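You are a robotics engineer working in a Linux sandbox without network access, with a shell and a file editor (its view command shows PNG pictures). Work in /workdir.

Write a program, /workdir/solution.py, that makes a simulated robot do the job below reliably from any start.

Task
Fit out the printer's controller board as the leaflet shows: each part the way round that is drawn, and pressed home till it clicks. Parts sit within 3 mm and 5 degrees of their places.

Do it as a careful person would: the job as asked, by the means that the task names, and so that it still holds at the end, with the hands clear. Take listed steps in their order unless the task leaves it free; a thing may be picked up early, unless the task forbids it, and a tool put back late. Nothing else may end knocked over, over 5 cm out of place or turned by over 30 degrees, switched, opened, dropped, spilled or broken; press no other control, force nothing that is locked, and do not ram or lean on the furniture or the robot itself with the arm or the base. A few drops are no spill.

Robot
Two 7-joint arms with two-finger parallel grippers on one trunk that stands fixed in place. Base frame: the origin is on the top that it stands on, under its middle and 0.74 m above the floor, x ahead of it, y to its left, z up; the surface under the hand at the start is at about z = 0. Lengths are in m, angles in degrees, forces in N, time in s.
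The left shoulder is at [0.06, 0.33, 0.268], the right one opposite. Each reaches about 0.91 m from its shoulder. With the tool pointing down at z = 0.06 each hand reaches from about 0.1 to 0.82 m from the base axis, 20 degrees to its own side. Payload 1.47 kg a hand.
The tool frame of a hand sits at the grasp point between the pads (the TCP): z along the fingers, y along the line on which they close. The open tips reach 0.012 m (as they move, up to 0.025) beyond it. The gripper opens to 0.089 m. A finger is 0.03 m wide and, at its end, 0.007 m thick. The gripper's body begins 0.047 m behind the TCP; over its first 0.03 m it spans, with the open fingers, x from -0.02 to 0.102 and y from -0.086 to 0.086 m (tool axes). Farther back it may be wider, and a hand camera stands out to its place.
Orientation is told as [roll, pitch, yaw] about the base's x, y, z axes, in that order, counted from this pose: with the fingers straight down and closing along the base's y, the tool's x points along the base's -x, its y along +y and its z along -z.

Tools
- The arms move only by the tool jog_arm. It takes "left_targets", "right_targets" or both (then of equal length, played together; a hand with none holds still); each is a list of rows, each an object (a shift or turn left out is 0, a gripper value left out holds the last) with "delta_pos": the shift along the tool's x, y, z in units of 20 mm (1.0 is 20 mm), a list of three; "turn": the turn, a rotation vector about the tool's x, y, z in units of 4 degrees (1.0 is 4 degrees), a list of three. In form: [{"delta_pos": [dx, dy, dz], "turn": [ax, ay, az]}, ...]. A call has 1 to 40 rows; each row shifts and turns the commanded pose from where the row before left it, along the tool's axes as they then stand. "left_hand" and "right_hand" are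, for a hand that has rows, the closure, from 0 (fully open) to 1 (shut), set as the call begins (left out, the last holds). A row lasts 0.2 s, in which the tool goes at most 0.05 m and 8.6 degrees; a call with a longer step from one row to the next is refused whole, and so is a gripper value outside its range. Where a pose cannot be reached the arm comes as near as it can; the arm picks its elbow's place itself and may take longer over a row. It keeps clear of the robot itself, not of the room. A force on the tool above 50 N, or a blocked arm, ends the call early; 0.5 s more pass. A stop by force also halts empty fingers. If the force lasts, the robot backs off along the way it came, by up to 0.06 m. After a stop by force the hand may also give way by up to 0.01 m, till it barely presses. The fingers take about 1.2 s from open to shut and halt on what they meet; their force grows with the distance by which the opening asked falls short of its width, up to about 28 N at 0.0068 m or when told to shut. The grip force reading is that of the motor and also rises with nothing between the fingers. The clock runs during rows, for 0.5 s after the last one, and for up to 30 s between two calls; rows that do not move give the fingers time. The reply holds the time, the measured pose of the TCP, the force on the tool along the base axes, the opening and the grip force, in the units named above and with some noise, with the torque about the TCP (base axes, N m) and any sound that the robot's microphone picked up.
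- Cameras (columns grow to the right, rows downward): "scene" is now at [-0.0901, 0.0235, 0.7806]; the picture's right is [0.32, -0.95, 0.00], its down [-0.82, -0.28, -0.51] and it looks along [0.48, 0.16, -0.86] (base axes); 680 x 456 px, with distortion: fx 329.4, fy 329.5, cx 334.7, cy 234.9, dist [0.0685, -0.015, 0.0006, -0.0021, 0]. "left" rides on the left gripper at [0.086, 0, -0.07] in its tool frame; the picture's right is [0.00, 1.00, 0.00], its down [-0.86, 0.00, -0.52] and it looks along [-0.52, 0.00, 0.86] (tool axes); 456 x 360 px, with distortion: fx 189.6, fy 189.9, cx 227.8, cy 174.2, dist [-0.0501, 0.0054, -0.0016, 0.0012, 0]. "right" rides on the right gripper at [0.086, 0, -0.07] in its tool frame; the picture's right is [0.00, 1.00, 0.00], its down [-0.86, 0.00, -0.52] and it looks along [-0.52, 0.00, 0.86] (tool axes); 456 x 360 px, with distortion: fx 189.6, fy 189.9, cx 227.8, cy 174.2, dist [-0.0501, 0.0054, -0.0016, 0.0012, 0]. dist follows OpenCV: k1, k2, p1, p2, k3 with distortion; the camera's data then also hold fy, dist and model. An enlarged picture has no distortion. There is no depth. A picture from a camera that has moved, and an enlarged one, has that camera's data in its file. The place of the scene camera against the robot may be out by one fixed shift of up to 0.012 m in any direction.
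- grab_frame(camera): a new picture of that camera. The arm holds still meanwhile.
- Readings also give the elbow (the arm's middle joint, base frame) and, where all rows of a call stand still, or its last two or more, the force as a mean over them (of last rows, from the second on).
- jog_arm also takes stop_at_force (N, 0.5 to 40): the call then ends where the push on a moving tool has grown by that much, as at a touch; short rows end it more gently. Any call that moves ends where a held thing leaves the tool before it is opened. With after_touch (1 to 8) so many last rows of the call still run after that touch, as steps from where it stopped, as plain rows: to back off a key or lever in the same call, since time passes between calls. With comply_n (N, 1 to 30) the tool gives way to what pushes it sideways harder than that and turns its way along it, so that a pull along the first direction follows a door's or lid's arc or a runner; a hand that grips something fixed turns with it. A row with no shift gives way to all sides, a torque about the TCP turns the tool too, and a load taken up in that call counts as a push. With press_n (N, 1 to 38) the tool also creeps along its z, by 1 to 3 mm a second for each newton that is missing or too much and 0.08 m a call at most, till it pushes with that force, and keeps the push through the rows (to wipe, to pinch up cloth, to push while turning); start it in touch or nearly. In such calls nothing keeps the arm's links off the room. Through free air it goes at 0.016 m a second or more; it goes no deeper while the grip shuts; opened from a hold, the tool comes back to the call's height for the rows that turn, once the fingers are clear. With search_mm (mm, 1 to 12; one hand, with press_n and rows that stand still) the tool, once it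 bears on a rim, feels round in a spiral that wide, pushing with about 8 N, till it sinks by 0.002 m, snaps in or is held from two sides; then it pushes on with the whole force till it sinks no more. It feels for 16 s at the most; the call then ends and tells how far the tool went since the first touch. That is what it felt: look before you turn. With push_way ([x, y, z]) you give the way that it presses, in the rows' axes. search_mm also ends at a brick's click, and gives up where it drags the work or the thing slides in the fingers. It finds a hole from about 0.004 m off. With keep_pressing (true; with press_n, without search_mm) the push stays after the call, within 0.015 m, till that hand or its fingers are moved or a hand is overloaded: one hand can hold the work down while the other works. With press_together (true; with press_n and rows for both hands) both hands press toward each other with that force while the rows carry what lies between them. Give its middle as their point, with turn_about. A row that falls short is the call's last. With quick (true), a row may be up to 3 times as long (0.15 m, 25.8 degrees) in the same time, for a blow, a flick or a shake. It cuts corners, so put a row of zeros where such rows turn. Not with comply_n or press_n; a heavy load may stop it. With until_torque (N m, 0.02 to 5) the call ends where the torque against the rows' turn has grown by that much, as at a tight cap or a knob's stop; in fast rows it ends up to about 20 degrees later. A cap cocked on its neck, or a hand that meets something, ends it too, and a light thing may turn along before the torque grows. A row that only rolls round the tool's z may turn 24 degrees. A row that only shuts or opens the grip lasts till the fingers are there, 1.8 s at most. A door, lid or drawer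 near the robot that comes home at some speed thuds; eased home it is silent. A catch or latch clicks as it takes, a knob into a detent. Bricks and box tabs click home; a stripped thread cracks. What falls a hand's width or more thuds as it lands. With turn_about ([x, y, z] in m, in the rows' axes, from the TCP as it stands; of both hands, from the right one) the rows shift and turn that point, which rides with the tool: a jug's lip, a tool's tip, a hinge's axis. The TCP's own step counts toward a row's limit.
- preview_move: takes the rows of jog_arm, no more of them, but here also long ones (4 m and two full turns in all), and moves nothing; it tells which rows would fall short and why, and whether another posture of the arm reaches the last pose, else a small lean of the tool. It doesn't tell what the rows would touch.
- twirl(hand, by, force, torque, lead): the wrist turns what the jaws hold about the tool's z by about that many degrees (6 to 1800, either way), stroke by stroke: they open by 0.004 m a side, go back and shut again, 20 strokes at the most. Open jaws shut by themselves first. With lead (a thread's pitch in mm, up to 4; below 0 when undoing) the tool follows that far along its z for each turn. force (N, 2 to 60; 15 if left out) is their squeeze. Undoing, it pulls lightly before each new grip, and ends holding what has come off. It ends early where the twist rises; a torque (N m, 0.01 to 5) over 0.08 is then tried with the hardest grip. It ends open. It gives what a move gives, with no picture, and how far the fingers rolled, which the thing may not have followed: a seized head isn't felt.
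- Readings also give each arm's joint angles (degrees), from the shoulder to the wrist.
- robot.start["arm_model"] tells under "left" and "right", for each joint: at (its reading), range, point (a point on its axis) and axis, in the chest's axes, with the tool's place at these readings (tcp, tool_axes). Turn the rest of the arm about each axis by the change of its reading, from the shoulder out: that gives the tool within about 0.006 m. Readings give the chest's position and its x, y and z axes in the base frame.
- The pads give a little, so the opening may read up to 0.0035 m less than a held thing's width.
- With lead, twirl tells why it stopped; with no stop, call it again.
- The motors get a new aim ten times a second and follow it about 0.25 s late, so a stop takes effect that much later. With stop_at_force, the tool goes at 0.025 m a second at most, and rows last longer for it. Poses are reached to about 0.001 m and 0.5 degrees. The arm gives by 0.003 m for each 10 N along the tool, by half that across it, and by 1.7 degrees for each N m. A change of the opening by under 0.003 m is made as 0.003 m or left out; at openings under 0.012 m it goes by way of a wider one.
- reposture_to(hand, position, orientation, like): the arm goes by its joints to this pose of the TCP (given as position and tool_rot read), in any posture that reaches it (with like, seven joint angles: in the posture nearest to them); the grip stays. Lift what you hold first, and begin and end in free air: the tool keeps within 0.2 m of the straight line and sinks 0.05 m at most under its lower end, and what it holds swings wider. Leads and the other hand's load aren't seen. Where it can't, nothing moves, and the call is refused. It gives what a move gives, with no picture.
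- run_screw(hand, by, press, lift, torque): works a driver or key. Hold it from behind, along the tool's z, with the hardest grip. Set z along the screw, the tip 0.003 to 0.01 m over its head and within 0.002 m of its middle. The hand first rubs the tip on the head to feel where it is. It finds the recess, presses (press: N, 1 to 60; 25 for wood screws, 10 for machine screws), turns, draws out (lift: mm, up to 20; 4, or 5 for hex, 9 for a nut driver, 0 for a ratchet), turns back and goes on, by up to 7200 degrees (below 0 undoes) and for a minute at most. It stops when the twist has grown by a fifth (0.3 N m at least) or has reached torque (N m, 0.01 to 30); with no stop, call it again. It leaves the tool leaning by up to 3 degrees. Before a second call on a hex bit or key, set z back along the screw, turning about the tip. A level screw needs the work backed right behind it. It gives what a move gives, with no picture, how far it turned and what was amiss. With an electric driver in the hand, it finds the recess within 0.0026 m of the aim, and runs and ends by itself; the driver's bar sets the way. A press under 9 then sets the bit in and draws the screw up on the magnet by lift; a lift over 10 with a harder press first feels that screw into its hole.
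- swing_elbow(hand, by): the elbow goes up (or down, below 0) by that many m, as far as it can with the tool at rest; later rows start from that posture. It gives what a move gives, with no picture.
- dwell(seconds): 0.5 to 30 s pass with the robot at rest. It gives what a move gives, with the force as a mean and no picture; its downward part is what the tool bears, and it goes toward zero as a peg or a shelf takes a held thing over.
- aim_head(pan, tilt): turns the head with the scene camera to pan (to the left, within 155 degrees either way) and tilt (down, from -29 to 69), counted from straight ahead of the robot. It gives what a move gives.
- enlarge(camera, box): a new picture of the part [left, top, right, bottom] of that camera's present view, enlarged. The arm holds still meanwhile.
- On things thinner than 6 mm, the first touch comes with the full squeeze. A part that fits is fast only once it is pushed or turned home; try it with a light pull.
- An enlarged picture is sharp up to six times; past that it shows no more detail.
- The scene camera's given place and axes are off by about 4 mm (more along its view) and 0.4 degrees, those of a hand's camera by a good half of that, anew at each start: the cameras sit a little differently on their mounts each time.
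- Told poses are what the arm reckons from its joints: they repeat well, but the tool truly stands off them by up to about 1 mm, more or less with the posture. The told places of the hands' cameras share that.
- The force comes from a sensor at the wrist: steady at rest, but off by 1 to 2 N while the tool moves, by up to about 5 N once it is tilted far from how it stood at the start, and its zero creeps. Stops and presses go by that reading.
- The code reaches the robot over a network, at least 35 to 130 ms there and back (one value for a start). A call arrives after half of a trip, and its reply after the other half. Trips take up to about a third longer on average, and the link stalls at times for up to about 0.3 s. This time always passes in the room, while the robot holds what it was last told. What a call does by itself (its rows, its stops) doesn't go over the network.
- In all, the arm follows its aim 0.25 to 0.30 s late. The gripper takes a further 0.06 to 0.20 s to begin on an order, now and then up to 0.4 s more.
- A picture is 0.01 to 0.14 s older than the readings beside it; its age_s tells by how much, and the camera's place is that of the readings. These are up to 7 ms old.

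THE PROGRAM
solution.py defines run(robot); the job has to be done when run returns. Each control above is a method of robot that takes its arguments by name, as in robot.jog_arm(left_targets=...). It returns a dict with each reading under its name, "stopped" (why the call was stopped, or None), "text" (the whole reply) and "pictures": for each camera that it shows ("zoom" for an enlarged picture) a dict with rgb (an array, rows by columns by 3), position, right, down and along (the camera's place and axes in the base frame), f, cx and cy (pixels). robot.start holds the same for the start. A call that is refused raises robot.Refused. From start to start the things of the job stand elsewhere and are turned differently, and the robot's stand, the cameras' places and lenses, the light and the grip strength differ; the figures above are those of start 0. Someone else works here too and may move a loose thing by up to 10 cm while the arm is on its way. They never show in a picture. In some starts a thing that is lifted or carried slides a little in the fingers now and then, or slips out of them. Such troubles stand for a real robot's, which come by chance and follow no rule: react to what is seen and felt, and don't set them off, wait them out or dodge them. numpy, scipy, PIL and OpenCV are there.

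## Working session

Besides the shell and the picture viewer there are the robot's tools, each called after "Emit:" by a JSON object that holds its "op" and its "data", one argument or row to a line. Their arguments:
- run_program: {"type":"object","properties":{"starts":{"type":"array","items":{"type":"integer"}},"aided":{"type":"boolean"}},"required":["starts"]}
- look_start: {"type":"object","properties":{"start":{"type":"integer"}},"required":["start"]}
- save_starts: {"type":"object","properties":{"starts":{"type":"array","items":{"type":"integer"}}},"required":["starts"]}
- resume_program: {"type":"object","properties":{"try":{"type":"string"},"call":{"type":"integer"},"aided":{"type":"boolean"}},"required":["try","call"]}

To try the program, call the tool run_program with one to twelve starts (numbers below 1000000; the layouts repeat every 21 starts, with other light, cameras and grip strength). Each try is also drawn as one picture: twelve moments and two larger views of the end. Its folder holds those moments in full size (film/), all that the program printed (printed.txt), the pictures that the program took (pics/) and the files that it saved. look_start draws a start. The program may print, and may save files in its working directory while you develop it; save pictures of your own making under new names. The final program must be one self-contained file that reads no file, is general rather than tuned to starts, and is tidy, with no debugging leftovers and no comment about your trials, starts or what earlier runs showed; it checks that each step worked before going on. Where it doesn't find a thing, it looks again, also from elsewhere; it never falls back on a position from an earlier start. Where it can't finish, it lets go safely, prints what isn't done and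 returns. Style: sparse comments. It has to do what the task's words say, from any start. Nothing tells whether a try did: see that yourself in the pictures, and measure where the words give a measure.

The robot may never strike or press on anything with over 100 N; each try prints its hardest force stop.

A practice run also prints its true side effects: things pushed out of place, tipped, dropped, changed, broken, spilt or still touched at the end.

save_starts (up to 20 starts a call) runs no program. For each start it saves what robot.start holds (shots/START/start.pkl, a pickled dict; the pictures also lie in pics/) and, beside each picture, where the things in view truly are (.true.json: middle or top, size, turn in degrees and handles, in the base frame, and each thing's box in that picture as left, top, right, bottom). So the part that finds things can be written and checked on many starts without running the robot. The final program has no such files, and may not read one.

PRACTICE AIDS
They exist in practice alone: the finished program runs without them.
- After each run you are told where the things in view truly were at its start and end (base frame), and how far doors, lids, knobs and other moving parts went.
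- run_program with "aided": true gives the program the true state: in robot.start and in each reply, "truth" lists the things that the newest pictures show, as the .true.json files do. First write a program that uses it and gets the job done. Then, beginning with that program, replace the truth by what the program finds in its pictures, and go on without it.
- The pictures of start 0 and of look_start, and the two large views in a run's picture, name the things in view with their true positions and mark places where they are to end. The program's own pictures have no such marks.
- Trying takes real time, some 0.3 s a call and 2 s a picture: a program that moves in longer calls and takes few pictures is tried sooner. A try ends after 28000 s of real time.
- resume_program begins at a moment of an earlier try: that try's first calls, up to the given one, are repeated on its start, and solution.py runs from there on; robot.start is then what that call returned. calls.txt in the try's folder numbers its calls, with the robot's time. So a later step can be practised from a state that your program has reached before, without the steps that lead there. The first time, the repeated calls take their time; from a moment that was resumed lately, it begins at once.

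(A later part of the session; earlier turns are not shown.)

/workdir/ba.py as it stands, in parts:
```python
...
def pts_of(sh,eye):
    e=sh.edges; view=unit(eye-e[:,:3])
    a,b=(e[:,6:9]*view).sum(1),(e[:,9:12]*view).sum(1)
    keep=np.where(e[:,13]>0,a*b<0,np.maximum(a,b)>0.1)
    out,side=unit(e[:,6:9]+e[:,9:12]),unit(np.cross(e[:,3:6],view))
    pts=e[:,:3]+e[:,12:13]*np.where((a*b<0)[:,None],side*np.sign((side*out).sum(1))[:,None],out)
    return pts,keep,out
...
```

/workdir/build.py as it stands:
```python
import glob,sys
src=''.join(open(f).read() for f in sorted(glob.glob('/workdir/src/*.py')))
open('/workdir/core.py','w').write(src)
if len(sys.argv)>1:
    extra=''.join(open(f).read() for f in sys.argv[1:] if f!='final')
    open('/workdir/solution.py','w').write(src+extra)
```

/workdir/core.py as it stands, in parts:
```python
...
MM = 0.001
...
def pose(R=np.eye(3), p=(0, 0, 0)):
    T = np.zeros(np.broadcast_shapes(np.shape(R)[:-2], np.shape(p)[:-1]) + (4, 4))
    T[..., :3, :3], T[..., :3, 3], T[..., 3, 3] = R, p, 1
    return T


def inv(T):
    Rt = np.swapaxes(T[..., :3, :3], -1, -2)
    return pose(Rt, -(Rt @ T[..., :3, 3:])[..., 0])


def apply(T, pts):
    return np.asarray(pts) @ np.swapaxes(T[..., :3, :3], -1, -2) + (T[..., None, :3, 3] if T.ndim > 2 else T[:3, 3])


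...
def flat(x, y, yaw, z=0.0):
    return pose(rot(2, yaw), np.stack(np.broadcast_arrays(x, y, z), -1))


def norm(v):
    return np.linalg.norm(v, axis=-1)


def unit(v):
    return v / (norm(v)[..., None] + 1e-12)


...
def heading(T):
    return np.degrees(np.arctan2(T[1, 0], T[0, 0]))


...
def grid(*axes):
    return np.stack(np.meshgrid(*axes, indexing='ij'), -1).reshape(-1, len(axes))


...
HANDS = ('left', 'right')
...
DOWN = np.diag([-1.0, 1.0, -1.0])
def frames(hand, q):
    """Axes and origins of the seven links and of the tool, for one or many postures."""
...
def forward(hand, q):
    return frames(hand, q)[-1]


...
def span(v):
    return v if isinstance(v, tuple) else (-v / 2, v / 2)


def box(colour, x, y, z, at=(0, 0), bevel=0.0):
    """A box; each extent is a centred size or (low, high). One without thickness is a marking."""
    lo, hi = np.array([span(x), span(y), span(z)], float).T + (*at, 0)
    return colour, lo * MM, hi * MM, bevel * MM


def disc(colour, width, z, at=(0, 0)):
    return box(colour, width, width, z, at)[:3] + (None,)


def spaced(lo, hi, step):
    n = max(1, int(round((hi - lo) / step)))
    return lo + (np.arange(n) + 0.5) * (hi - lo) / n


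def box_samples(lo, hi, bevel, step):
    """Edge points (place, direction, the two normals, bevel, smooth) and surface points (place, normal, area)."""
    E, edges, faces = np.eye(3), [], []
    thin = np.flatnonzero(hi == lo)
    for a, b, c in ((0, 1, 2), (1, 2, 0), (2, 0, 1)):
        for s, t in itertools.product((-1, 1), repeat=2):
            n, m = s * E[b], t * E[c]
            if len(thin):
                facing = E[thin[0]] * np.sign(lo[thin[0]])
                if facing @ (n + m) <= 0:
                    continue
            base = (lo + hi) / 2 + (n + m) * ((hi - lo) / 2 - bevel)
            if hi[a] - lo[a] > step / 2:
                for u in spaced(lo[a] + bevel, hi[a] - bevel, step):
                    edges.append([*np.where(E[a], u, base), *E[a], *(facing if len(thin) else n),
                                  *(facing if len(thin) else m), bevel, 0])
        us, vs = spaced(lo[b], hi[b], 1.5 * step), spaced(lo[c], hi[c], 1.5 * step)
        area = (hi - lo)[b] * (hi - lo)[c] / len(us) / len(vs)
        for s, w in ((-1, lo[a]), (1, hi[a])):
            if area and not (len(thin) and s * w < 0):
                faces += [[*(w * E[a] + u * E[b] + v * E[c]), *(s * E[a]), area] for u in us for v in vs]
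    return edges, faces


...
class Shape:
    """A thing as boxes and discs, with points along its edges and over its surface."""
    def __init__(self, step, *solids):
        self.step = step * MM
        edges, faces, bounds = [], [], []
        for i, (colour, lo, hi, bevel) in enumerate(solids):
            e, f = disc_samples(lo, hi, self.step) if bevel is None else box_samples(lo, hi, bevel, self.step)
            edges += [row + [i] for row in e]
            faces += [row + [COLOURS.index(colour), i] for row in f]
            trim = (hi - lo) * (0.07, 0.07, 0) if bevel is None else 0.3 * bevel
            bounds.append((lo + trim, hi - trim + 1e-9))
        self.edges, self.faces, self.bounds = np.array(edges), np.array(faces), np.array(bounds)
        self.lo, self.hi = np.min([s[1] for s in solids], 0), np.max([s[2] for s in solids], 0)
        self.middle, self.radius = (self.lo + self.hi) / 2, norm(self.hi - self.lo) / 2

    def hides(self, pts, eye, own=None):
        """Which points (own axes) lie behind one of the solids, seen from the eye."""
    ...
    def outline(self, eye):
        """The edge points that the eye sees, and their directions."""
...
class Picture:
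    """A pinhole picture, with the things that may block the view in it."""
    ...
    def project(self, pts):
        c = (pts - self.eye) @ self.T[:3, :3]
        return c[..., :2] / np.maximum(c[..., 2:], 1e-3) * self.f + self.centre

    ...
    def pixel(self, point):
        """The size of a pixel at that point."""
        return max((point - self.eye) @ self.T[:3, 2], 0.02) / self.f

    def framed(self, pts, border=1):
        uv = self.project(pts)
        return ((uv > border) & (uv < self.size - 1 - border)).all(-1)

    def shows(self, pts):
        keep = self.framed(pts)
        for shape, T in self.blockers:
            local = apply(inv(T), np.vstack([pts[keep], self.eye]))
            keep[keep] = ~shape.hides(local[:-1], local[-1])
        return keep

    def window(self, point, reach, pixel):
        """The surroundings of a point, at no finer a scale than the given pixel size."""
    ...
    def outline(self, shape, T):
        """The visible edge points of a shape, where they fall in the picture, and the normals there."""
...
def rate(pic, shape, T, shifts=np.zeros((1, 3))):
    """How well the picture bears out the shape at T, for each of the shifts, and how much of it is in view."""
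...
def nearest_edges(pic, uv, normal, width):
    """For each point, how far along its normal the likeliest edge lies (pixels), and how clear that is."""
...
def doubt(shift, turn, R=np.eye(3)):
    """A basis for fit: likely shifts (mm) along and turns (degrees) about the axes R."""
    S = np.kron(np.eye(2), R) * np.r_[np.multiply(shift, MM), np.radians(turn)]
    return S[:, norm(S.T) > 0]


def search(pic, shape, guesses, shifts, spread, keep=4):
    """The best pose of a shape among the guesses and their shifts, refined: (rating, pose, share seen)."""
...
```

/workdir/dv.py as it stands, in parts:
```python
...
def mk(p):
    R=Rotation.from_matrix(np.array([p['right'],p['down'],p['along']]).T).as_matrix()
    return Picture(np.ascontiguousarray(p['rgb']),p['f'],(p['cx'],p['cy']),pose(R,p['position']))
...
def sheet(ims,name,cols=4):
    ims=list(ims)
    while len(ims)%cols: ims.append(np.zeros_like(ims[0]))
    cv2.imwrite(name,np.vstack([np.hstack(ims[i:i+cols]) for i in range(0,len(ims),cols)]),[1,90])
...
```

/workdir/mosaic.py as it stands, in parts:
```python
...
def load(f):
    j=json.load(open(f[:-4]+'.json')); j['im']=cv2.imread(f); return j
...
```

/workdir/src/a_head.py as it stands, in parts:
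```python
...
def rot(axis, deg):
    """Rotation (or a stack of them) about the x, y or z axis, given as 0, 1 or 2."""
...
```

View /workdir/tmp/a.jpg

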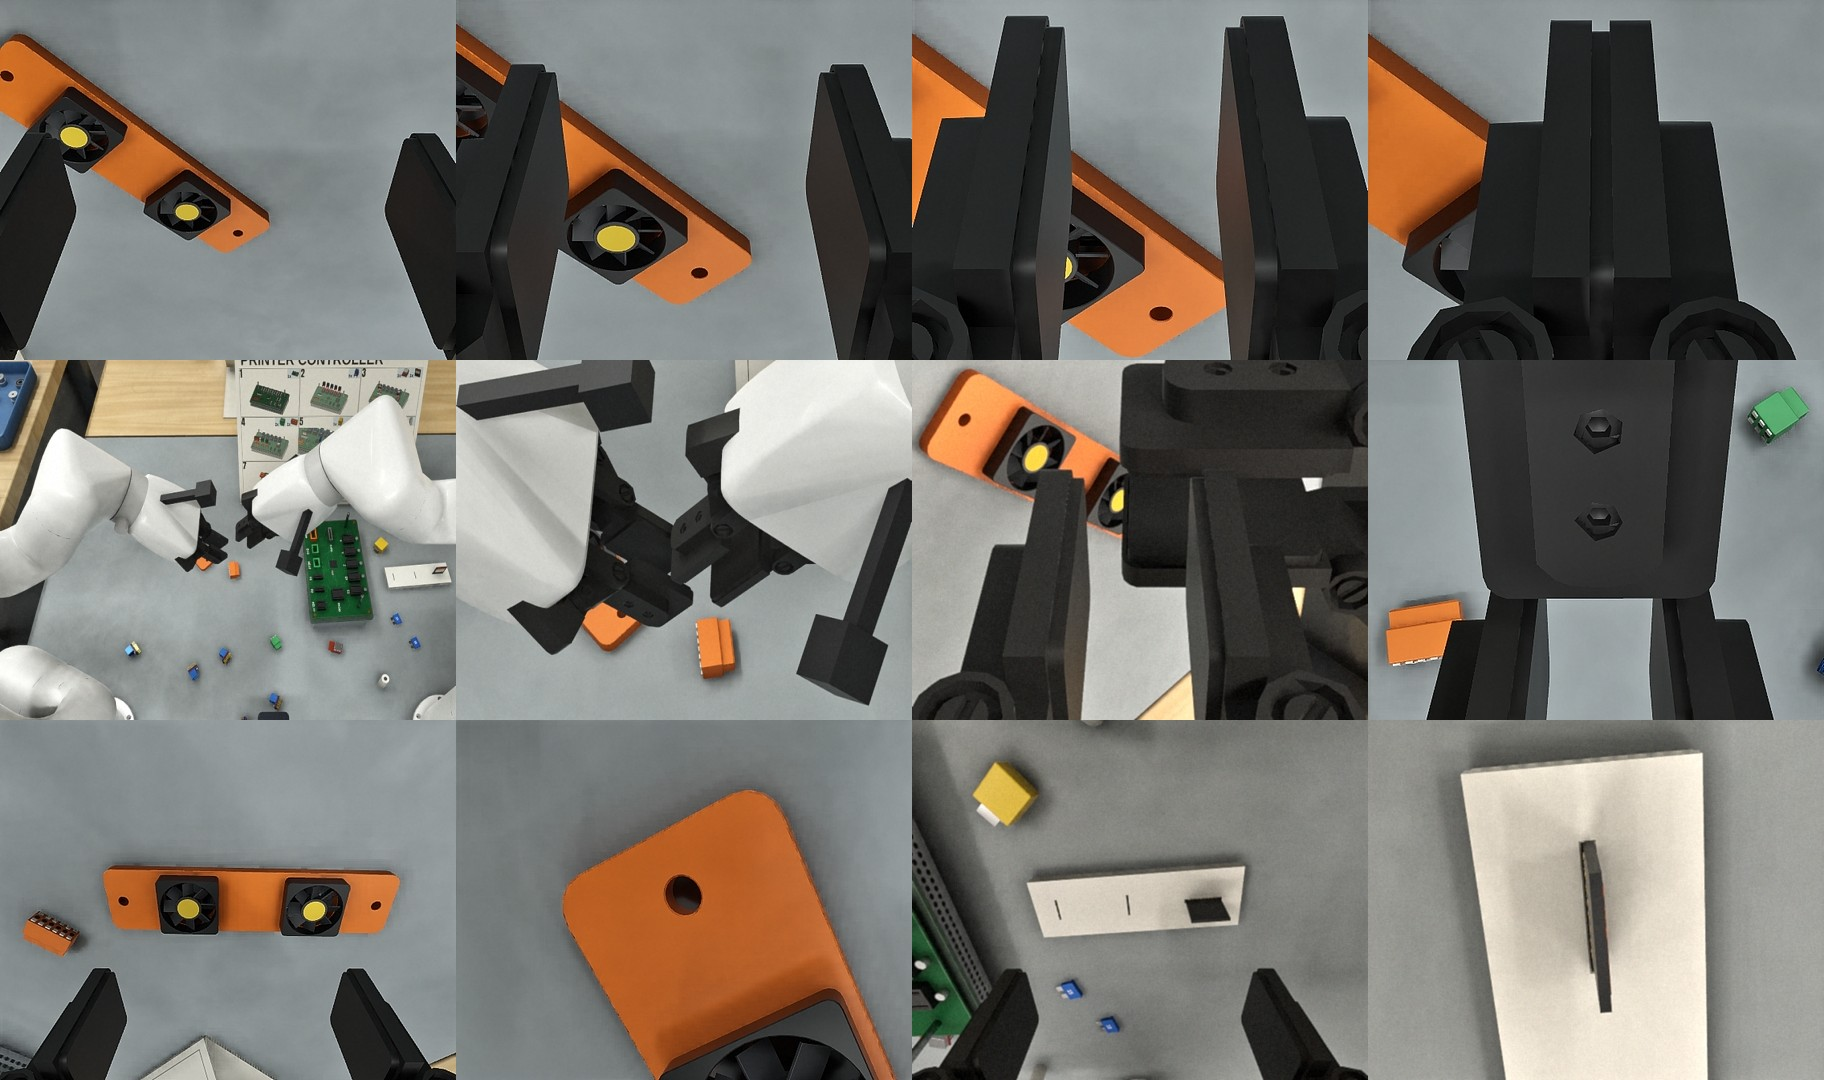

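```bash
cd /workdir && python - <<'E'
s=open('src/c_shapes.py').read()
s=s.replace('''    """A box; each extent is a centred size or (low, high). One without thickness is a marking."""
    lo, hi = np.array([span(x), span(y), span(z)], float).T + (*at, 0)
    return colour, lo * MM, hi * MM, bevel * MM
''','''    """A box; each extent is a centred size or (low, high). One without thickness is a marking."""
    lo, hi = np.sort([span(x), span(y), span(z)]).T + np.array([*at, 0.0])
    return colour, lo * MM, hi * MM, np.broadcast_to(bevel, 3) * MM
''')
s=s.replace('''            base = (lo + hi) / 2 + (n + m) * ((hi - lo) / 2 - bevel)
            if hi[a] - lo[a] > step / 2:
                for u in spaced(lo[a] + bevel, hi[a] - bevel, step):
                    edges.append([*np.where(E[a], u, base), *E[a], *(facing if len(thin) else n),
                                  *(facing if len(thin) else m), bevel, 0])
''','''            base, corner = (lo + hi) / 2 + (n + m) * ((hi - lo) / 2 - bevel[a]), max(bevel[b], bevel[c])
            if hi[a] - lo[a] > step / 2:
                for u in spaced(lo[a] + corner, hi[a] - corner, step):
                    edges.append([*np.where(E[a], u, base), *E[a], *(facing if len(thin) else n),
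                                  *(facing if len(thin) else m), bevel[a], 0])
''')
s=s.replace("else 0.3 * bevel","else 0.3 * np.maximum(np.roll(bevel, 1), np.roll(bevel, 2))")
open('src/c_shapes.py','w').write(s)
E
python build.py; cat > ba2.py <<'E'
# dev: general bundle adjustment. scene(P) -> list of (pic, shape, T)
from dv import *
from ba import pts_of
import core,functools
_b,_d=core.box_samples,core.disc_samples
@functools.lru_cache(None)
def cb(lo,hi,b,s): e,f=_b(np.array(lo),np.array(hi),np.array(b),s); return e,f[:1]
@functools.lru_cache(None)
def cd(lo,hi,s): e,f=_d(np.array(lo),np.array(hi),s); return e,f[:1]
def fast(on=True):
    core.box_samples=(lambda lo,hi,b,s: cb(tuple(lo),tuple(hi),tuple(b),s)) if on else _b
    core.disc_samples=(lambda lo,hi,s: cd(tuple(lo),tuple(hi),s)) if on else _d
def tw(P,k,T=np.eye(4),right=False):
    D=pose(Rotation.from_rotvec(np.radians([P.get(k+a,0) for a in ('rx','ry','rz')])).as_matrix(),np.array([P.get(k+a,0) for a in ('x','y','z')])*MM)
    return T@D
def moved(pic,T): return Picture(pic.rgb,pic.f,pic.centre,T,pic.blockers)
def adjust2(scene,P,sig={},iters=7,slack=1.2,show=lambda k:True,dsig=2):
    fast(); P=dict(P); P0=dict(P); sg=lambda k: sig(k) if callable(sig) else sig.get(k,dsig)
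    names=[k for k in P if sg(k)>0]; n=len(names)
    def uvs(S): return [pic.project(apply(T,pts_of(sh,apply(inv(T),pic.eye))[0])) for pic,sh,T in S]
    for it in range(iters):
        S=scene(P); U=uvs(S); dU=[]
        for k in names:
            for h in (0.003,-0.003):
                U2=uvs(scene({**P,k:P[k]+h}))
                if all(len(a)==len(b) for a,b in zip(U,U2)): dU.append([np.clip((b-a)/h,-60,60) for a,b in zip(U,U2)]); break
            else: dU.append([0*a for a in U])
        H=np.zeros((n,n)); g=np.zeros(n); res=[]
        for i,(pic,sh,T) in enumerate(S):
            eye=apply(inv(T),pic.eye); p,keep,out=pts_of(sh,eye)
            keep[keep]=~sh.hides((p+3e-5*out)[keep],eye,sh.edges[keep,14]); W=apply(T,p)
            keep&=pic.shows(W)&pic.framed(W,6)
            if keep.sum()<3: continue
            uv=U[i][keep]; px=pic.pixel(W[keep].mean(0)); run=pic.project(W[keep]+sh.edges[keep,3:6]@T[:3,:3].T*1e-4)-uv; nr=unit(run)[:,::-1]*(1,-1)
            width=max(1.0,slack*MM*max(0.2,0.65**it)/px); miss,trust=nearest_edges(pic,uv,nr,width)
            J=np.stack([(d[i][keep]*nr).sum(1) for d in dU],1)
            w=trust/(1+(miss/width*1.5)**2)**2/(np.hypot(0.15*MM/px,0.6))**2*(norm(run)/1e-4*px>0.3)
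            H+=(J.T*w)@J; g+=(J.T*w)@miss; res.append(miss[trust>0.4]*px)
        for i,k in enumerate(names): H[i,i]+=1/sg(k)**2; g[i]-=(P[k]-P0[k])/sg(k)**2
        d=np.linalg.solve(H,g)
        for i,k in enumerate(names): P[k]+=d[i]
    C=np.sqrt(np.diag(np.linalg.inv(H))); res=np.concatenate(res); fast(False)
    print('median res mm %.3f'%(np.median(np.abs(res))*1e3),'|',', '.join(f'{k}={P[k]:.2f}'+('?' if C[i]>0.15 else '') for i,k in enumerate(names) if show(k)))
    return P
def overlay(pic,items,size=(456,360)):
    im=np.ascontiguousarray(pic.rgb[...,::-1]).copy()
    for sh,T in items:
        pts,uv,n,l=pic.outline(sh,T)
        for p in uv[pic.shows(pts)]: cv2.circle(im,tuple(np.round(p*16).astype(int)),12,(255,0,255),-1,cv2.LINE_AA,4)
    return cv2.resize(im,size)
E
cat > t4.py <<'E'
from ba2 import *
o=pickle.load(open('runs/013_start6/o.pkl','rb'))
p=o['fleft'][3]; print((inv(p['tool'])@mk(p).T).round(4))
p=o['fright'][3]; print((inv(p['tool'])@mk(p).T).round(4))
P=dict(pad=2,th=7,r=3,padx=14,padz=1,padr=2.5,bt=13,bx=9,bz=4,br=6,len=38,w0=18,L=53.7,wo=0)
for h in HANDS: P.update({h+a:0 for a in ('x','y','z','rx','ry','rz')})
def tip(P,w): return 25.3-P['L']+np.sqrt(P['L']**2-((w-P['w0'])/2)**2)
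def fingers(P,w):
    t=tip(P,w); a=w/2+P['wo']; s=[]
    for k in (-1,1):
        s+=[box('black',30,(k*(a+P['pad']),k*(a+P['th'])),(t-P['len'],t),bevel=(0,P['r'],0)),
            box('black',2*P['padx'],(k*a,k*(a+P['pad'])),(t-P['len']+1,t-P['padz']),bevel=(0,P['padr'],0)),
            box('black',2*P['bx'],(k*(a+P['th']),k*(a+P['bt'])),(t-P['len'],t-P['bz']),bevel=(0,P['br'],0))]
    return Shape(1.0,*s)
pics={h:[(mk(p),p['tool'],p['width']*1000) for p in o['f'+h]] for h in HANDS}
def scene(P):
    return [(moved(pic,tw(P,h,pic.T)),fingers(P,w),T) for h in HANDS for pic,T,w in pics[h]]
sf=grid(*[np.arange(-4,4.1,.5)]*3)*MM
for h in HANDS:
    m=0
    for pic,T,w in pics[h][1:6]:
        sh=fingers(P,w); m=m+rate(pic.window(T[:3,3],0.07,0.5*MM),sh,T,sf@pic.T[:3,:3].T)[0]
    d=-sf[m.argmax()]*1000; print(h,d); P.update({h+a:v for a,v in zip('xyz',d)})
sig=lambda k: 0.2 if k[-2:] in('rx','ry','rz') else 0 if k in ('len',) else 2
P=adjust2(scene,P,sig,iters=9,slack=1.5)
S=scene(P); sheet([overlay(S[i][0],[S[i][1:]]) for i in (0,2,4,6,8,10,12,13)],'tmp/a.jpg',4)
E
time python t4.py
```

```text
[[ 1.900e-03 -8.558e-01 -5.172e-01  8.660e-02]
 [ 1.000e+00  1.400e-03  1.500e-03 -8.000e-04]
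 [-5.000e-04 -5.172e-01  8.558e-01 -7.090e-02]
 [ 0.000e+00  0.000e+00  0.000e+00  1.000e+00]]
[[ 4.00e-04 -8.56e-01 -5.17e-01  8.61e-02]
 [ 1.00e+00  2.00e-04  4.00e-04  7.00e-04]
 [-2.00e-04 -5.17e-01  8.56e-01 -6.99e-02]
 [ 0.00e+00  0.00e+00  0.00e+00  1.00e+00]]
left [0.5 1.  3.5]
right [-0.5  2.   1.5]
median res mm 0.071 | pad=2.07, th=7.02, r=1.27, padx=14.87, padz=0.11, padr=4.21, bt=12.77, bx=9.92, bz=3.43?, br=8.36?, w0=18.66?, L=54.80?, wo=-0.20, leftx=0.36, lefty=1.17, leftz=4.33, leftrx=0.05, leftry=0.14, leftrz=-0.07, rightx=-0.18, righty=2.01, rightz=2.64, rightrx=0.15, rightry=-0.05, rightrz=0.07
real	0m45.865s
user	0m44.207s
sys	0m2.454s
```

View /workdir/tmp/a.jpg

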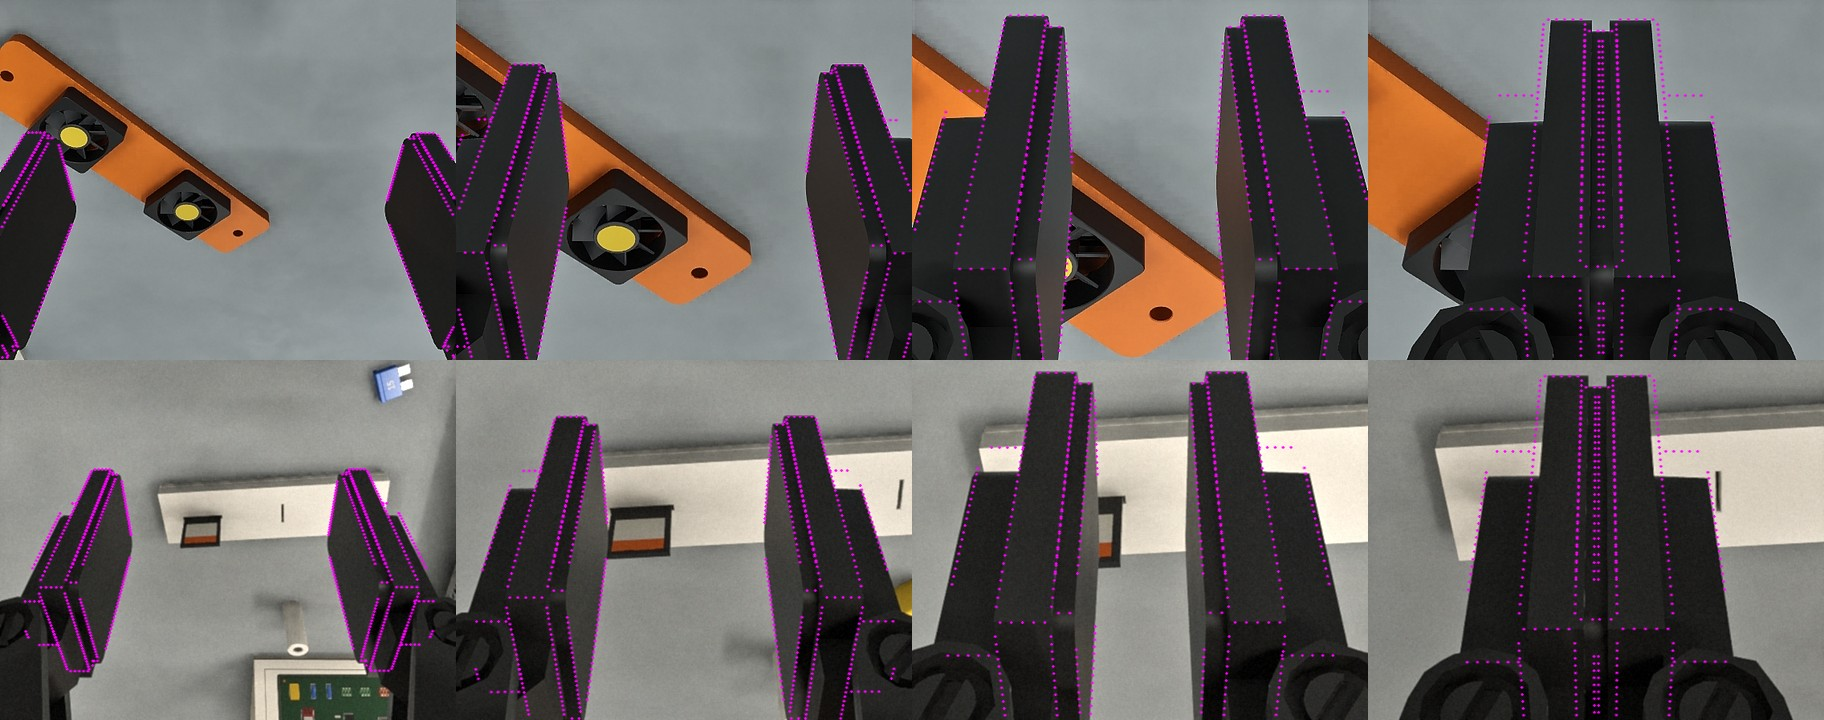

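```bash
cd /workdir && python - <<'E'
from dv import *
o=pickle.load(open('runs/013_start6/o.pkl','rb'))
for k in ('fleft','fright'):
    for p in o[k][::2]+[v[1] for v in o['bridge' if k=='fleft' else 'holder']]:
        M=inv(p['tool'])@mk(p).T; print(k,(M[:3,3]*1000).round(1),(M[0,0]*1000).round(1),(M[2,0]*1000).round(1),(M[0,2]*1000).round(1))
for s in range(6):
    d=pickle.load(open(f'shots/{s}/start.pkl','rb'))
    print(s,[((inv(pose(Rotation.from_euler('xyz',d[h+'_tool_rot'],degrees=True).as_matrix()@DOWN,d[h+'_position']))@mk(d['pictures'][h]).T)[:3,3]*1000).round(1) for h in HANDS],[d['pictures'][h]['f'] for h in HANDS])
E
sed -i "s/bz=4,br=6,len=38/bz=9,br=4,len=38,hw=15/; s/box('black',30,/box('black',2*P['hw'],/; s/ for p in o\['f'+h\]\]/ for p in o['f'+h][:6]]/; s/in ('len',)/in ('br',)/; s/(0,2,4,6,8,10,12,13)/(0,2,4,5,7,9,10,11)/; s/^p=o.*//" t4.py && python t4.py
```

```text
fleft [ 86.6  -0.8 -70.9] 1.9 -0.5 -517.2
fleft [ 86.6  -0.8 -70.8] 1.9 -0.5 -517.2
fleft [ 86.5  -0.7 -70.9] 0.2 -0.5 -517.1
fleft [ 86.5  -0.7 -70.9] 0.3 -0.5 -517.1
fleft [ 85.9  -1.2 -70.7] 1.4 -1.2 -518.0
fleft [ 86.7  -0.5 -70.7] 1.7 0.8 -517.2
fleft [ 85.8   1.1 -70.8] 0.9 -0.2 -516.8
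fright [ 86.1   0.7 -69.9] 0.4 -0.2 -517.0
fright [ 86.1   0.7 -69.9] 0.4 -0.2 -517.0
fright [ 86.1   0.7 -69.9] 0.3 -0.3 -517.0
fright [ 86.1   0.7 -69.9] 0.4 -0.2 -517.0
fright [ 85.3  -0.6 -69.8] 0.3 0.1 -516.8
fright [ 84.9   0.6 -70.1] 1.6 1.3 -516.7
fright [ 86.4  -0.4 -69.9] 0.1 -0.6 -517.7
0 [array([ 86. ,   0.7, -70.6]), array([ 85.1,   0. , -69.9])] [189.6, 189.6]
1 [array([ 85.1,   1. , -70.7]), array([ 85.1,  -0.3, -69.8])] [189.6, 189.6]
2 [array([ 84.3,   0.3, -70.7]), array([ 85.6,  -1. , -70. ])] [189.6, 189.6]
3 [array([ 85. ,  -0.7, -70.5]), array([ 86. ,  -0.6, -69.9])] [189.6, 189.6]
4 [array([ 85.2,  -1.1, -71. ]), array([ 86.2,  -0.6, -69.8])] [189.6, 189.6]
5 [array([ 85.1,   1.2, -71. ]), array([ 84.7,  -0.4, -69.7])] [189.6, 189.6]
left [0.5 1.  3.5]
right [-0.5  2.   1.5]
median res mm 0.054 | pad=1.83, th=6.83, r=3.26?, padx=14.56, padz=0.60?, padr=2.78, bt=13.52, bx=8.67, bz=9.44?, len=38.64?, hw=16.05, w0=17.56?, L=54.86?, wo=-0.03, leftx=0.35, lefty=1.18?, leftz=2.67?, leftrx=0.14, leftry=0.15, leftrz=-0.04, rightx=-0.17, righty=2.20?, rightz=0.98?, rightrx=0.32, rightry=-0.06, rightrz=0.08
```

```bash
cd /workdir
cat > t5.py <<'E'
from ba2 import *
o=pickle.load(open('runs/013_start6/o.pkl','rb'))
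cal={'left':dict(x=.35,y=1.18,z=2.67,rx=.14,ry=.15,rz=-.04),'right':dict(x=-.17,y=2.2,z=.98,rx=.32,ry=-.06,rz=.08)}
def bridge(P):
    s=[box('orange',P['l'],P['w'],(0,P['t']),bevel=(0,0,P['r']))]
    for k in (-1,1):
        s+=[box('black',P['fw'],P['fw'],(P['t'],P['fz']),(k*P['fx'],0),bevel=(0,0,P['fr'])),disc('yellow',P['hub'],(P['hz'],P['hz']),(k*P['fx'],0)),disc('black',P['hole'],(P['t']+.02,)*2,(k*P['hx'],0))]
    return Shape(2,*s)
def holder(P):
    return Shape(2,box('white',P['l'],P['w'],(0,P['t'])),*[box('black',P['sw'],P['sl'],(P['t']+.02,)*2,(P[k],0)) for k in ('s1','s2')],box('black',P['cl'],P['cw'],(P['t']+.02,)*2,(P['cx'],0)))
ims=[]
for name,h,make,P,T0 in (('bridge','left',bridge,dict(l=200,w=44,t=7,r=7,fw=40,fz=17,fx=42,fr=4,hub=14,hz=17.1,hole=6.6,hx=88),flat(0.445,0.205,44)),('holder','right',holder,dict(l=150,w=44,t=10,sw=1.4,sl=15,s1=-58,s2=-10,cl=25,cw=3,cx=48),flat(0.349,-0.336,-86))):
    V=[[mk(p) for p in v] for v in o[name]]; V=[[moved(p,tw(cal[h],'',p.T)) for p in v] for v in V]
    sh=make(P); Ts=[]
    for v in V:
        m,T,_=search(v[0],sh,np.array([T0@flat(0,0,a) for a in range(-6,7,2)]),grid(np.arange(-14,15,1.5),np.arange(-14,15,1.5),[0])*MM,doubt((3,3,.5),(.1,.1,3)),1); Ts.append(T); print(m,T[:3,3].round(4),heading(T))
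    for i in range(3): P.update({f'v{i}{a}':0 for a in ('x','y','z','rz')})
    def scene(P):
        sh=make(P); return [(p,sh,tw(P,f'v{i}',Ts[i])) for i in range(3) for p in V[i]]
    sig=lambda k:(0.4 if k[-1]=='z' else 2) if k[0]=='v' else 0 if k=='hx' else 4
    P=adjust2(scene,P,sig,iters=6,slack=4,show=lambda k:k[0]!='v'); P=adjust2(scene,P,sig,iters=5,slack=1.2,show=lambda k:k[0]!='v')
    S=scene(P); ims+=[overlay(S[i][0],[S[i][1:]]) for i in (0,5,3,11)]
sheet(ims,'tmp/a.jpg',4)
E
time python t5.py
```

```text
0.8836473672662485 [ 0.4571  0.2137 -0.0005] 44.0122199698596
0.9777100763325252 [4.572e-01 2.142e-01 1.000e-04] 43.97381063199208
0.9466542691735995 [ 4.552e-01  2.138e-01 -2.000e-04] 44.03206509191958
median res mm 0.082 | l=197.99, w=46.14, t=7.44, r=7.42, fw=39.68, fz=17.66, fx=42.02, fr=2.59, hub=14.00?, hz=17.10?, hole=6.63
median res mm 0.068 | l=198.05, w=46.12, t=7.45, r=7.28, fw=39.66, fz=17.74, fx=42.03, fr=2.59, hub=14.00?, hz=17.10?, hole=6.61
0.9934010679734547 [ 3.549e-01 -3.337e-01 -2.000e-04] -85.65523229845569
0.9958547443379623 [ 0.3558 -0.3352  0.0008] -85.63317473074906
0.9794301867797588 [ 0.3543 -0.3348  0.0011] -85.63508164958168
median res mm 0.076 | l=146.83?, w=44.10, t=9.21, sw=0.00, sl=15.00?, s1=-56.47, s2=-7.17, cl=21.69?, cw=3.20, cx=45.77
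median res mm 0.048 | l=146.90?, w=44.08, t=9.27, sw=-0.00, sl=15.00?, s1=-56.58, s2=-6.99, cl=22.02?, cw=3.17, cx=45.66?
real	0m8.861s
user	0m9.520s
sys	0m0.259s
```

View /workdir/tmp/a.jpg

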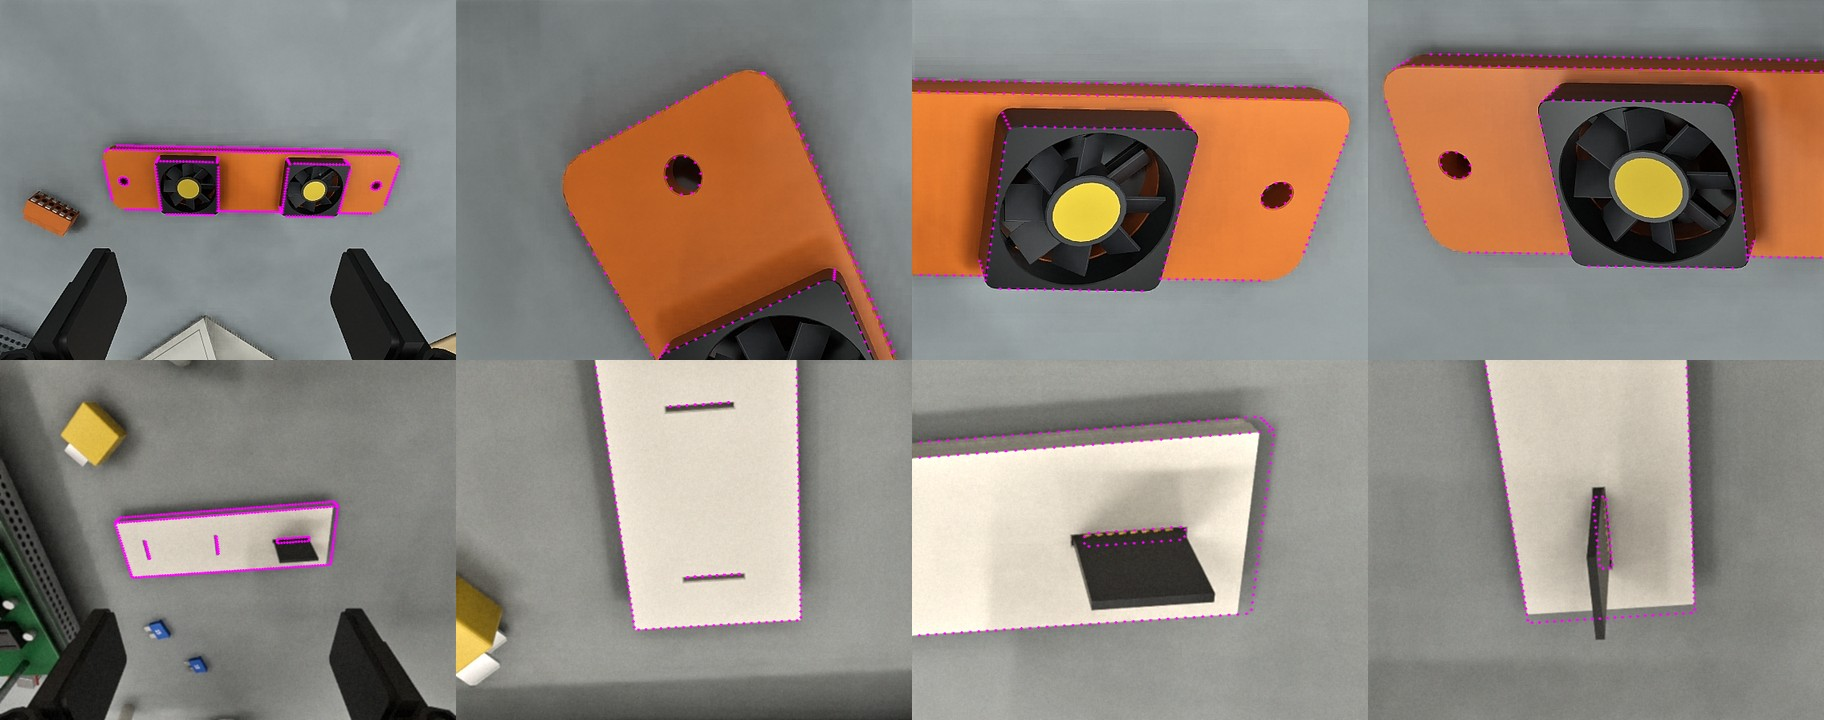

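```bash
cd /workdir && cat > src/d_things.py <<'E'


# ---------------------------------------------------------------- the things of the job

def headers(gauge):
    pins = [box('gold', 0.9, 0.9, (0, 6), (x, (i - 3.5) * 2.54)) for x in (-gauge, gauge) for i in range(8)]
    return pins + [box('black', 2.5, 20.3, (6, 8.5), (x, 0)) for x in (-gauge, gauge)]


def terminal(colour, width):
    levers = [box('metal', 3, 3, (21, 22), (x, y)) for x in spaced(0.5 - width / 2, width / 2 - 0.5, 5) for y in (-4.5, 4.5)]
    return [box(colour, width - 2.4, 7.8, (0, 7), bevel=(0.6, 0.6, 0)), box(colour, width, 14, (7, 21), bevel=0.6), *levers]


def socket(colour, at, size, top, mouth, slots=(0,)):
    return [box(colour, *size, (PCB, top), at)] + [box('black', *mouth, (top + 0.02,) * 2, (at[0] + x, at[1])) for x in slots]


def board():
    solids = [box('metal', 208, 122, (0, 29.5)), box('metal', 220, 134, (29.5, 32), bevel=(0, 0, 6)),
              box('green', 212, 126, (PCB - 1.6, PCB)), box('black', 15.6, 15.6, (PCB, 43.3), (-4, -5))]
    for x in range(-56, 57, 28):
        solids += socket('black', (x, 35), (19.4, 24.3), 50.8, (3, 20.7), (-6.35, 6.35))
        solids.append(disc('metal', 6, (PCB, 48.8), (x, 55)))
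    solids += socket('black', (62, -5), (21.9, 24.3), 50.8, (3, 20.7), (-7.6, 7.6))
    solids += socket('metal', (-66, -5), (29.7, 7.9), 54.5, (25.9, 4.1))
    solids += socket('orange', (-76, -43), (34.6, 13.8), 51.3, (30.9, 9.8))
    for x in (-36, -5):
        solids += socket('green', (x, -43), (19.5, 13.8), 51.3, (15.8, 9.8))
    for x in (24, 50):
        solids += socket('black', (x, -43), (8.1, 20.9), 50.7, (3, 16.6))
    solids += socket('black', (82, -43), (16.8, 17.7), 50.7, (3, 14), (-5, 5))
    return solids + [disc('black', 6, (PCB, 86.5), (x, 35)) for x in (-88, 88)]


def bridge():
    solids = [box('orange', 198, 46, (0, 7.5), bevel=(0, 0, 7))]
    for side in (-1, 1):
        solids += [box('black', 39.7, 39.7, (7.5, 17.7), (42 * side, 0), (0, 0, 2.6)),
                   disc('yellow', 14, (17.75, 17.75), (42 * side, 0)), disc('black', 6.6, (7.52, 7.52), (88 * side, 0))]
    return solids


def leaflet():
    drawings = [box('green', 75, 38, (2.1, 2.1), (x, y)) for x in (-138, 0, 138) for y in (45, 130, 215)]
    return [box('white', 426, (0, 300), (0, 2)), *drawings]


def resting(shape, up, lean=0.0, lift=0.0):
    """The pose in which that axis of the shape points up and its middle is over the origin."""
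    R = {'z': np.eye(3), '-z': rot(0, 180), 'x': rot(1, -90 + lean), '-x': rot(1, 90 - lean),
         'y': rot(0, 90 - lean), '-y': rot(0, -90 + lean)}[up]
    low = min((corners(lo, hi) @ R[2]).min() for lo, hi in shape.bounds)
    return pose(R, -R @ shape.middle * (1, 1, 0) + (lift * MM - low) * Z)


class Kind:
    """A kind of thing. turns: in how many turns about its z it looks alike. For the parts, in mm:

    seats: their places on the board, home: the height of their foot there, entry: the same as they first touch,
    tops: how far up the part the finger tips may stay to fit it, waist: how far up a second hand may hold it.
    """

    def __init__(self, shape, colour, turns, ups, lean=0.0, seats=(), home=0.0, entry=0.0, tops=(), waist=0.0):
        self.shape, self.colour, self.turns = shape, colour, turns
        self.rests = [resting(shape, up, lean * ('x' in up)) for up in ups.split()]
        self.seats = [pose(p=np.array([x, y, home]) * MM) for x, y in seats]
        self.travel, self.tops, self.waist = (entry - home) * MM, np.array(tops) * MM, waist * MM
        self.alike = flat(0, 0, np.arange(turns) * 360 / turns)


PCB = 41.0
KINDS = {
    'driver': Kind(Shape(1.3, *headers(6.35), box('purple', 15.2, 20.3, (8.5, 10.1)),
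                         box('blue', 13.4, (-3.1, 9.9), (10.1, 23)), disc('metal', 4.4, (10.1, 12.3), (0, -6.5))),
                   'blue', 1, 'x -x z y -y -z', -3, [(x, 35) for x in range(-56, 57, 28)], 44.8, 50.8, [13.8], 10.8),
    'radio': Kind(Shape(1.3, *headers(7.6), box('red', 18, (-17, 11), (8.5, 10.1)), box('metal', 14.5, (-5.5, 9), (10.1, 15))),
                  'red', 1, 'z x -x -z -y', 0, [(62, -5)], 44.8, 50.8, [7.5, 11], 9),
    'card': Kind(Shape(1.5, box('black', 24, 2.1, (0, 32)), box('white', 19, (-1.07, -1.07), (10, 22)),
                       box('orange', 19, (-1.07, -1.07), (22, 29))),
                 'black', 1, 'y -y', 0, [(-66, -5)], 44.5, 54.5, [19], 15),
    'narrow terminal': Kind(Shape(1.3, *terminal('green', 16)), 'green', 2, 'y z x -z', 0, [(-36, -43), (-5, -43)],
                            44.3, 51.3, [14.5], 12),
    'wide terminal': Kind(Shape(1.5, *terminal('orange', 31)), 'orange', 2, 'y z x -z', 0, [(-76, -43)],
                          44.3, 51.3, [14.5], 12),
    'fuse': Kind(Shape(1.1, box('blue', 4, 18, (6.5, 16.5)), box('blue', 5, 19.1, (16.5, 18.8)),
                       *[box('metal', 0.8, 5.2, (0, 6.5), (0, y)) for y in (-4.6, 4.6)]),
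                 'blue', 2, 'x y -z', 4, [(24, -43), (50, -43)], 44.2, 50.7, [12.7], 10.4),
    'relay': Kind(Shape(1.5, box('yellow', 16, 23, (7, 31), bevel=1), *[box('metal', 0.8, 12, (0, 7), (x, 0)) for x in (-5, 5)]),
                  'yellow', 2, 'x z y -z', 0, [(82, -43)], 43.7, 50.7, [19], 15.5),
    'pillar': Kind(Shape(1.5, disc('white', 14.6, (0, 36)), disc('black', 6.6, (36.05, 36.05))),
                   'white', 12, 'z x', 0, [(-88, 35), (88, 35)], PCB, 88, [23], 19),
    'bridge': Kind(Shape(3.0, *bridge()), 'orange', 2, 'z -z', 0, [(0, 35)], PCB + 36, 88, [1.5]),
    'board': Kind(Shape(2.5, *board()), 'green', 1, 'z'),
    'holder': Kind(Shape(4.0, box('white', 144, 44, (0, 9.6))), 'white', 2, 'z'),
    'leaflet': Kind(Shape(14.0, *leaflet()), 'white', 1, 'z'),
}
KINDS['leaflet'].rests = [pose(rot(0, 60), (0, -0.075, 0.002))]


def tip_reach(width):
    """How far the finger tips stand beyond the TCP at this opening."""
    return np.sqrt(0.0549 ** 2 - ((width - 0.0176) / 2) ** 2) - 0.0296


def fingers(width):
    tip, half, solids = tip_reach(width) / MM, width / MM / 2, []
    for s in (-1, 1):
        solids += [box('black', 29.1, (s * half, s * (half + 1.83)), (tip - 37.6, tip - 0.6), bevel=(0, 2.8, 0)),
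                   box('black', 32.1, (s * (half + 1.83), s * (half + 6.83)), (tip - 38.6, tip), bevel=(0, 3.3, 0)),
                   box('black', 17.4, (s * (half + 6.83), s * (half + 13.5)), (tip - 38.6, tip - 9.4), bevel=(0, 4, 0))]
    return Shape(1.2, *solids)
E
python - <<'E'
s=open('/workdir/src/a_head.py').read()
if 'def corners' not in s:
    s+='''

def corners(lo, hi):
    return grid(*np.transpose([lo, hi]))
'''
open('/workdir/src/a_head.py','w').write(s)
E
cat > src/f_space.py <<'E'


# ---------------------------------------------------------------- clearance

# Balls (x, y, z, radius) that cover each link, in the link's axes.
LINKS = {1: [(0, 0, 0, 60), (0, -50, 0, 62), (0, -45, 65, 62), (0, -15, 135, 58)],
         2: [(0, 0, 195, 54), (25, 0, 250, 56), (52, 0, 293, 56)],
         3: [(0, 45, 0, 56), (-40, 40, 60, 56), (-72, 12, 125, 52)],
         4: [(0, 0, -155, 46), (0, -25, -105, 50), (0, -45, -50, 48), (0, -45, 0, 50)],
         5: [(0, 0, 0, 48), (-40, 0, 0, 50), (-76, 0, 0, 50), (-76, 0, 50, 48)]}
BODY = [(0, 0, -150, 48), *[(2, y, z, 36) for y in (-22, 22) for z in (-118, -90)],
        *[(4, y, -66, 28) for y in (-28, 0, 28)], *[(-44, -5, z, 22) for z in (-90, -112)],
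        (94, 0, -81, 27), (66, 0, -102, 15), (45, 0, -122, 15)]


def hand_balls(width):
    tip, half = tip_reach(width) / MM, width / MM / 2
    side = [(x, half + 3.4, tip - z, 3.6) for x in np.linspace(-12.4, 12.4, 6) for z in (3.5, 8.5)]
    side += [(x, half + 3.4, tip - z, 3.8) for x in (-12.4, 12.4) for z in (14, 20, 26, 32)]
    side += [(x, half + y, tip - 1.2, 1.2) for x in (-14.3, 14.3) for y in (1.2, 5.6)]
    side += [(x, half + 7.5, tip - z, 7) for x in (-4, 4) for z in (15.5, 24, 32)]
    side += [(x, y, z, 12) for x in (-6, 6) for y, z in ((half + 11, tip - 44), (half + 27, tip - 53), (half + 41, tip - 64))]
    side = np.array(side)
    return np.vstack([BODY, side, side * (1, -1, 1, 1)]) * MM


def place(T, balls):
    at = apply(T, balls[:, :3])
    return np.concatenate([at, np.broadcast_to(balls[:, 3:], at.shape[:-1] + (1,))], -1)


def arm_balls(hand, q):
    F = frames(hand, q)
    return np.concatenate([place(F[i], np.array(balls) * MM) for i, balls in LINKS.items()], -2)
E
python build.py; cat > t6.py <<'E'
from dv import *
def und(p):
    K=np.array([[p['f'],0,p['cx']],[0,p['fy'],p['cy']],[0,0,1]]); return mk(dict(p,rgb=cv2.undistort(np.ascontiguousarray(p['rgb']),K,np.array(p['dist']))))
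def ov(pic,st,k=1.3):
    im=cv2.resize(np.ascontiguousarray(pic.rgb[...,::-1]),None,fx=k,fy=k); m=np.zeros(im.shape[:2],np.uint8)
    for h in HANDS:
        q=st[h+'_joint angles']; B=np.vstack([arm_balls(h,q),place(forward(h,q),hand_balls(st[h+'_width']))])
        for b in B:
            v=unit(b[:3]-pic.eye); e1=unit(np.cross(v,Z+.1)); e2=np.cross(v,e1); a=np.linspace(0,6.28,24)[:,None]
            P=b[:3]+b[3]*(np.cos(a)*e1+np.sin(a)*e2)
            if ((P-pic.eye)@pic.T[:3,2]).min()>0.03: cv2.fillConvexPoly(m,np.int32(pic.project(P)*k),255)
    im[cv2.morphologyEx(m,cv2.MORPH_GRADIENT,np.ones((2,2)))>0]=(0,0,255); return im
o=pickle.load(open('runs/013_start6/o.pkl','rb'))
ims=[ov(mk(p),p['state']) for p in o['h'][:2]]
for s in (3,9):
    d=pickle.load(open(f'shots/{s}/start.pkl','rb')); ims.append(ov(und(d['pictures']['scene']),d))
sheet([cv2.resize(i,(884,593)) for i in ims],'tmp/a.jpg',2)
E
python t6.py
```

```text
(no output)
```

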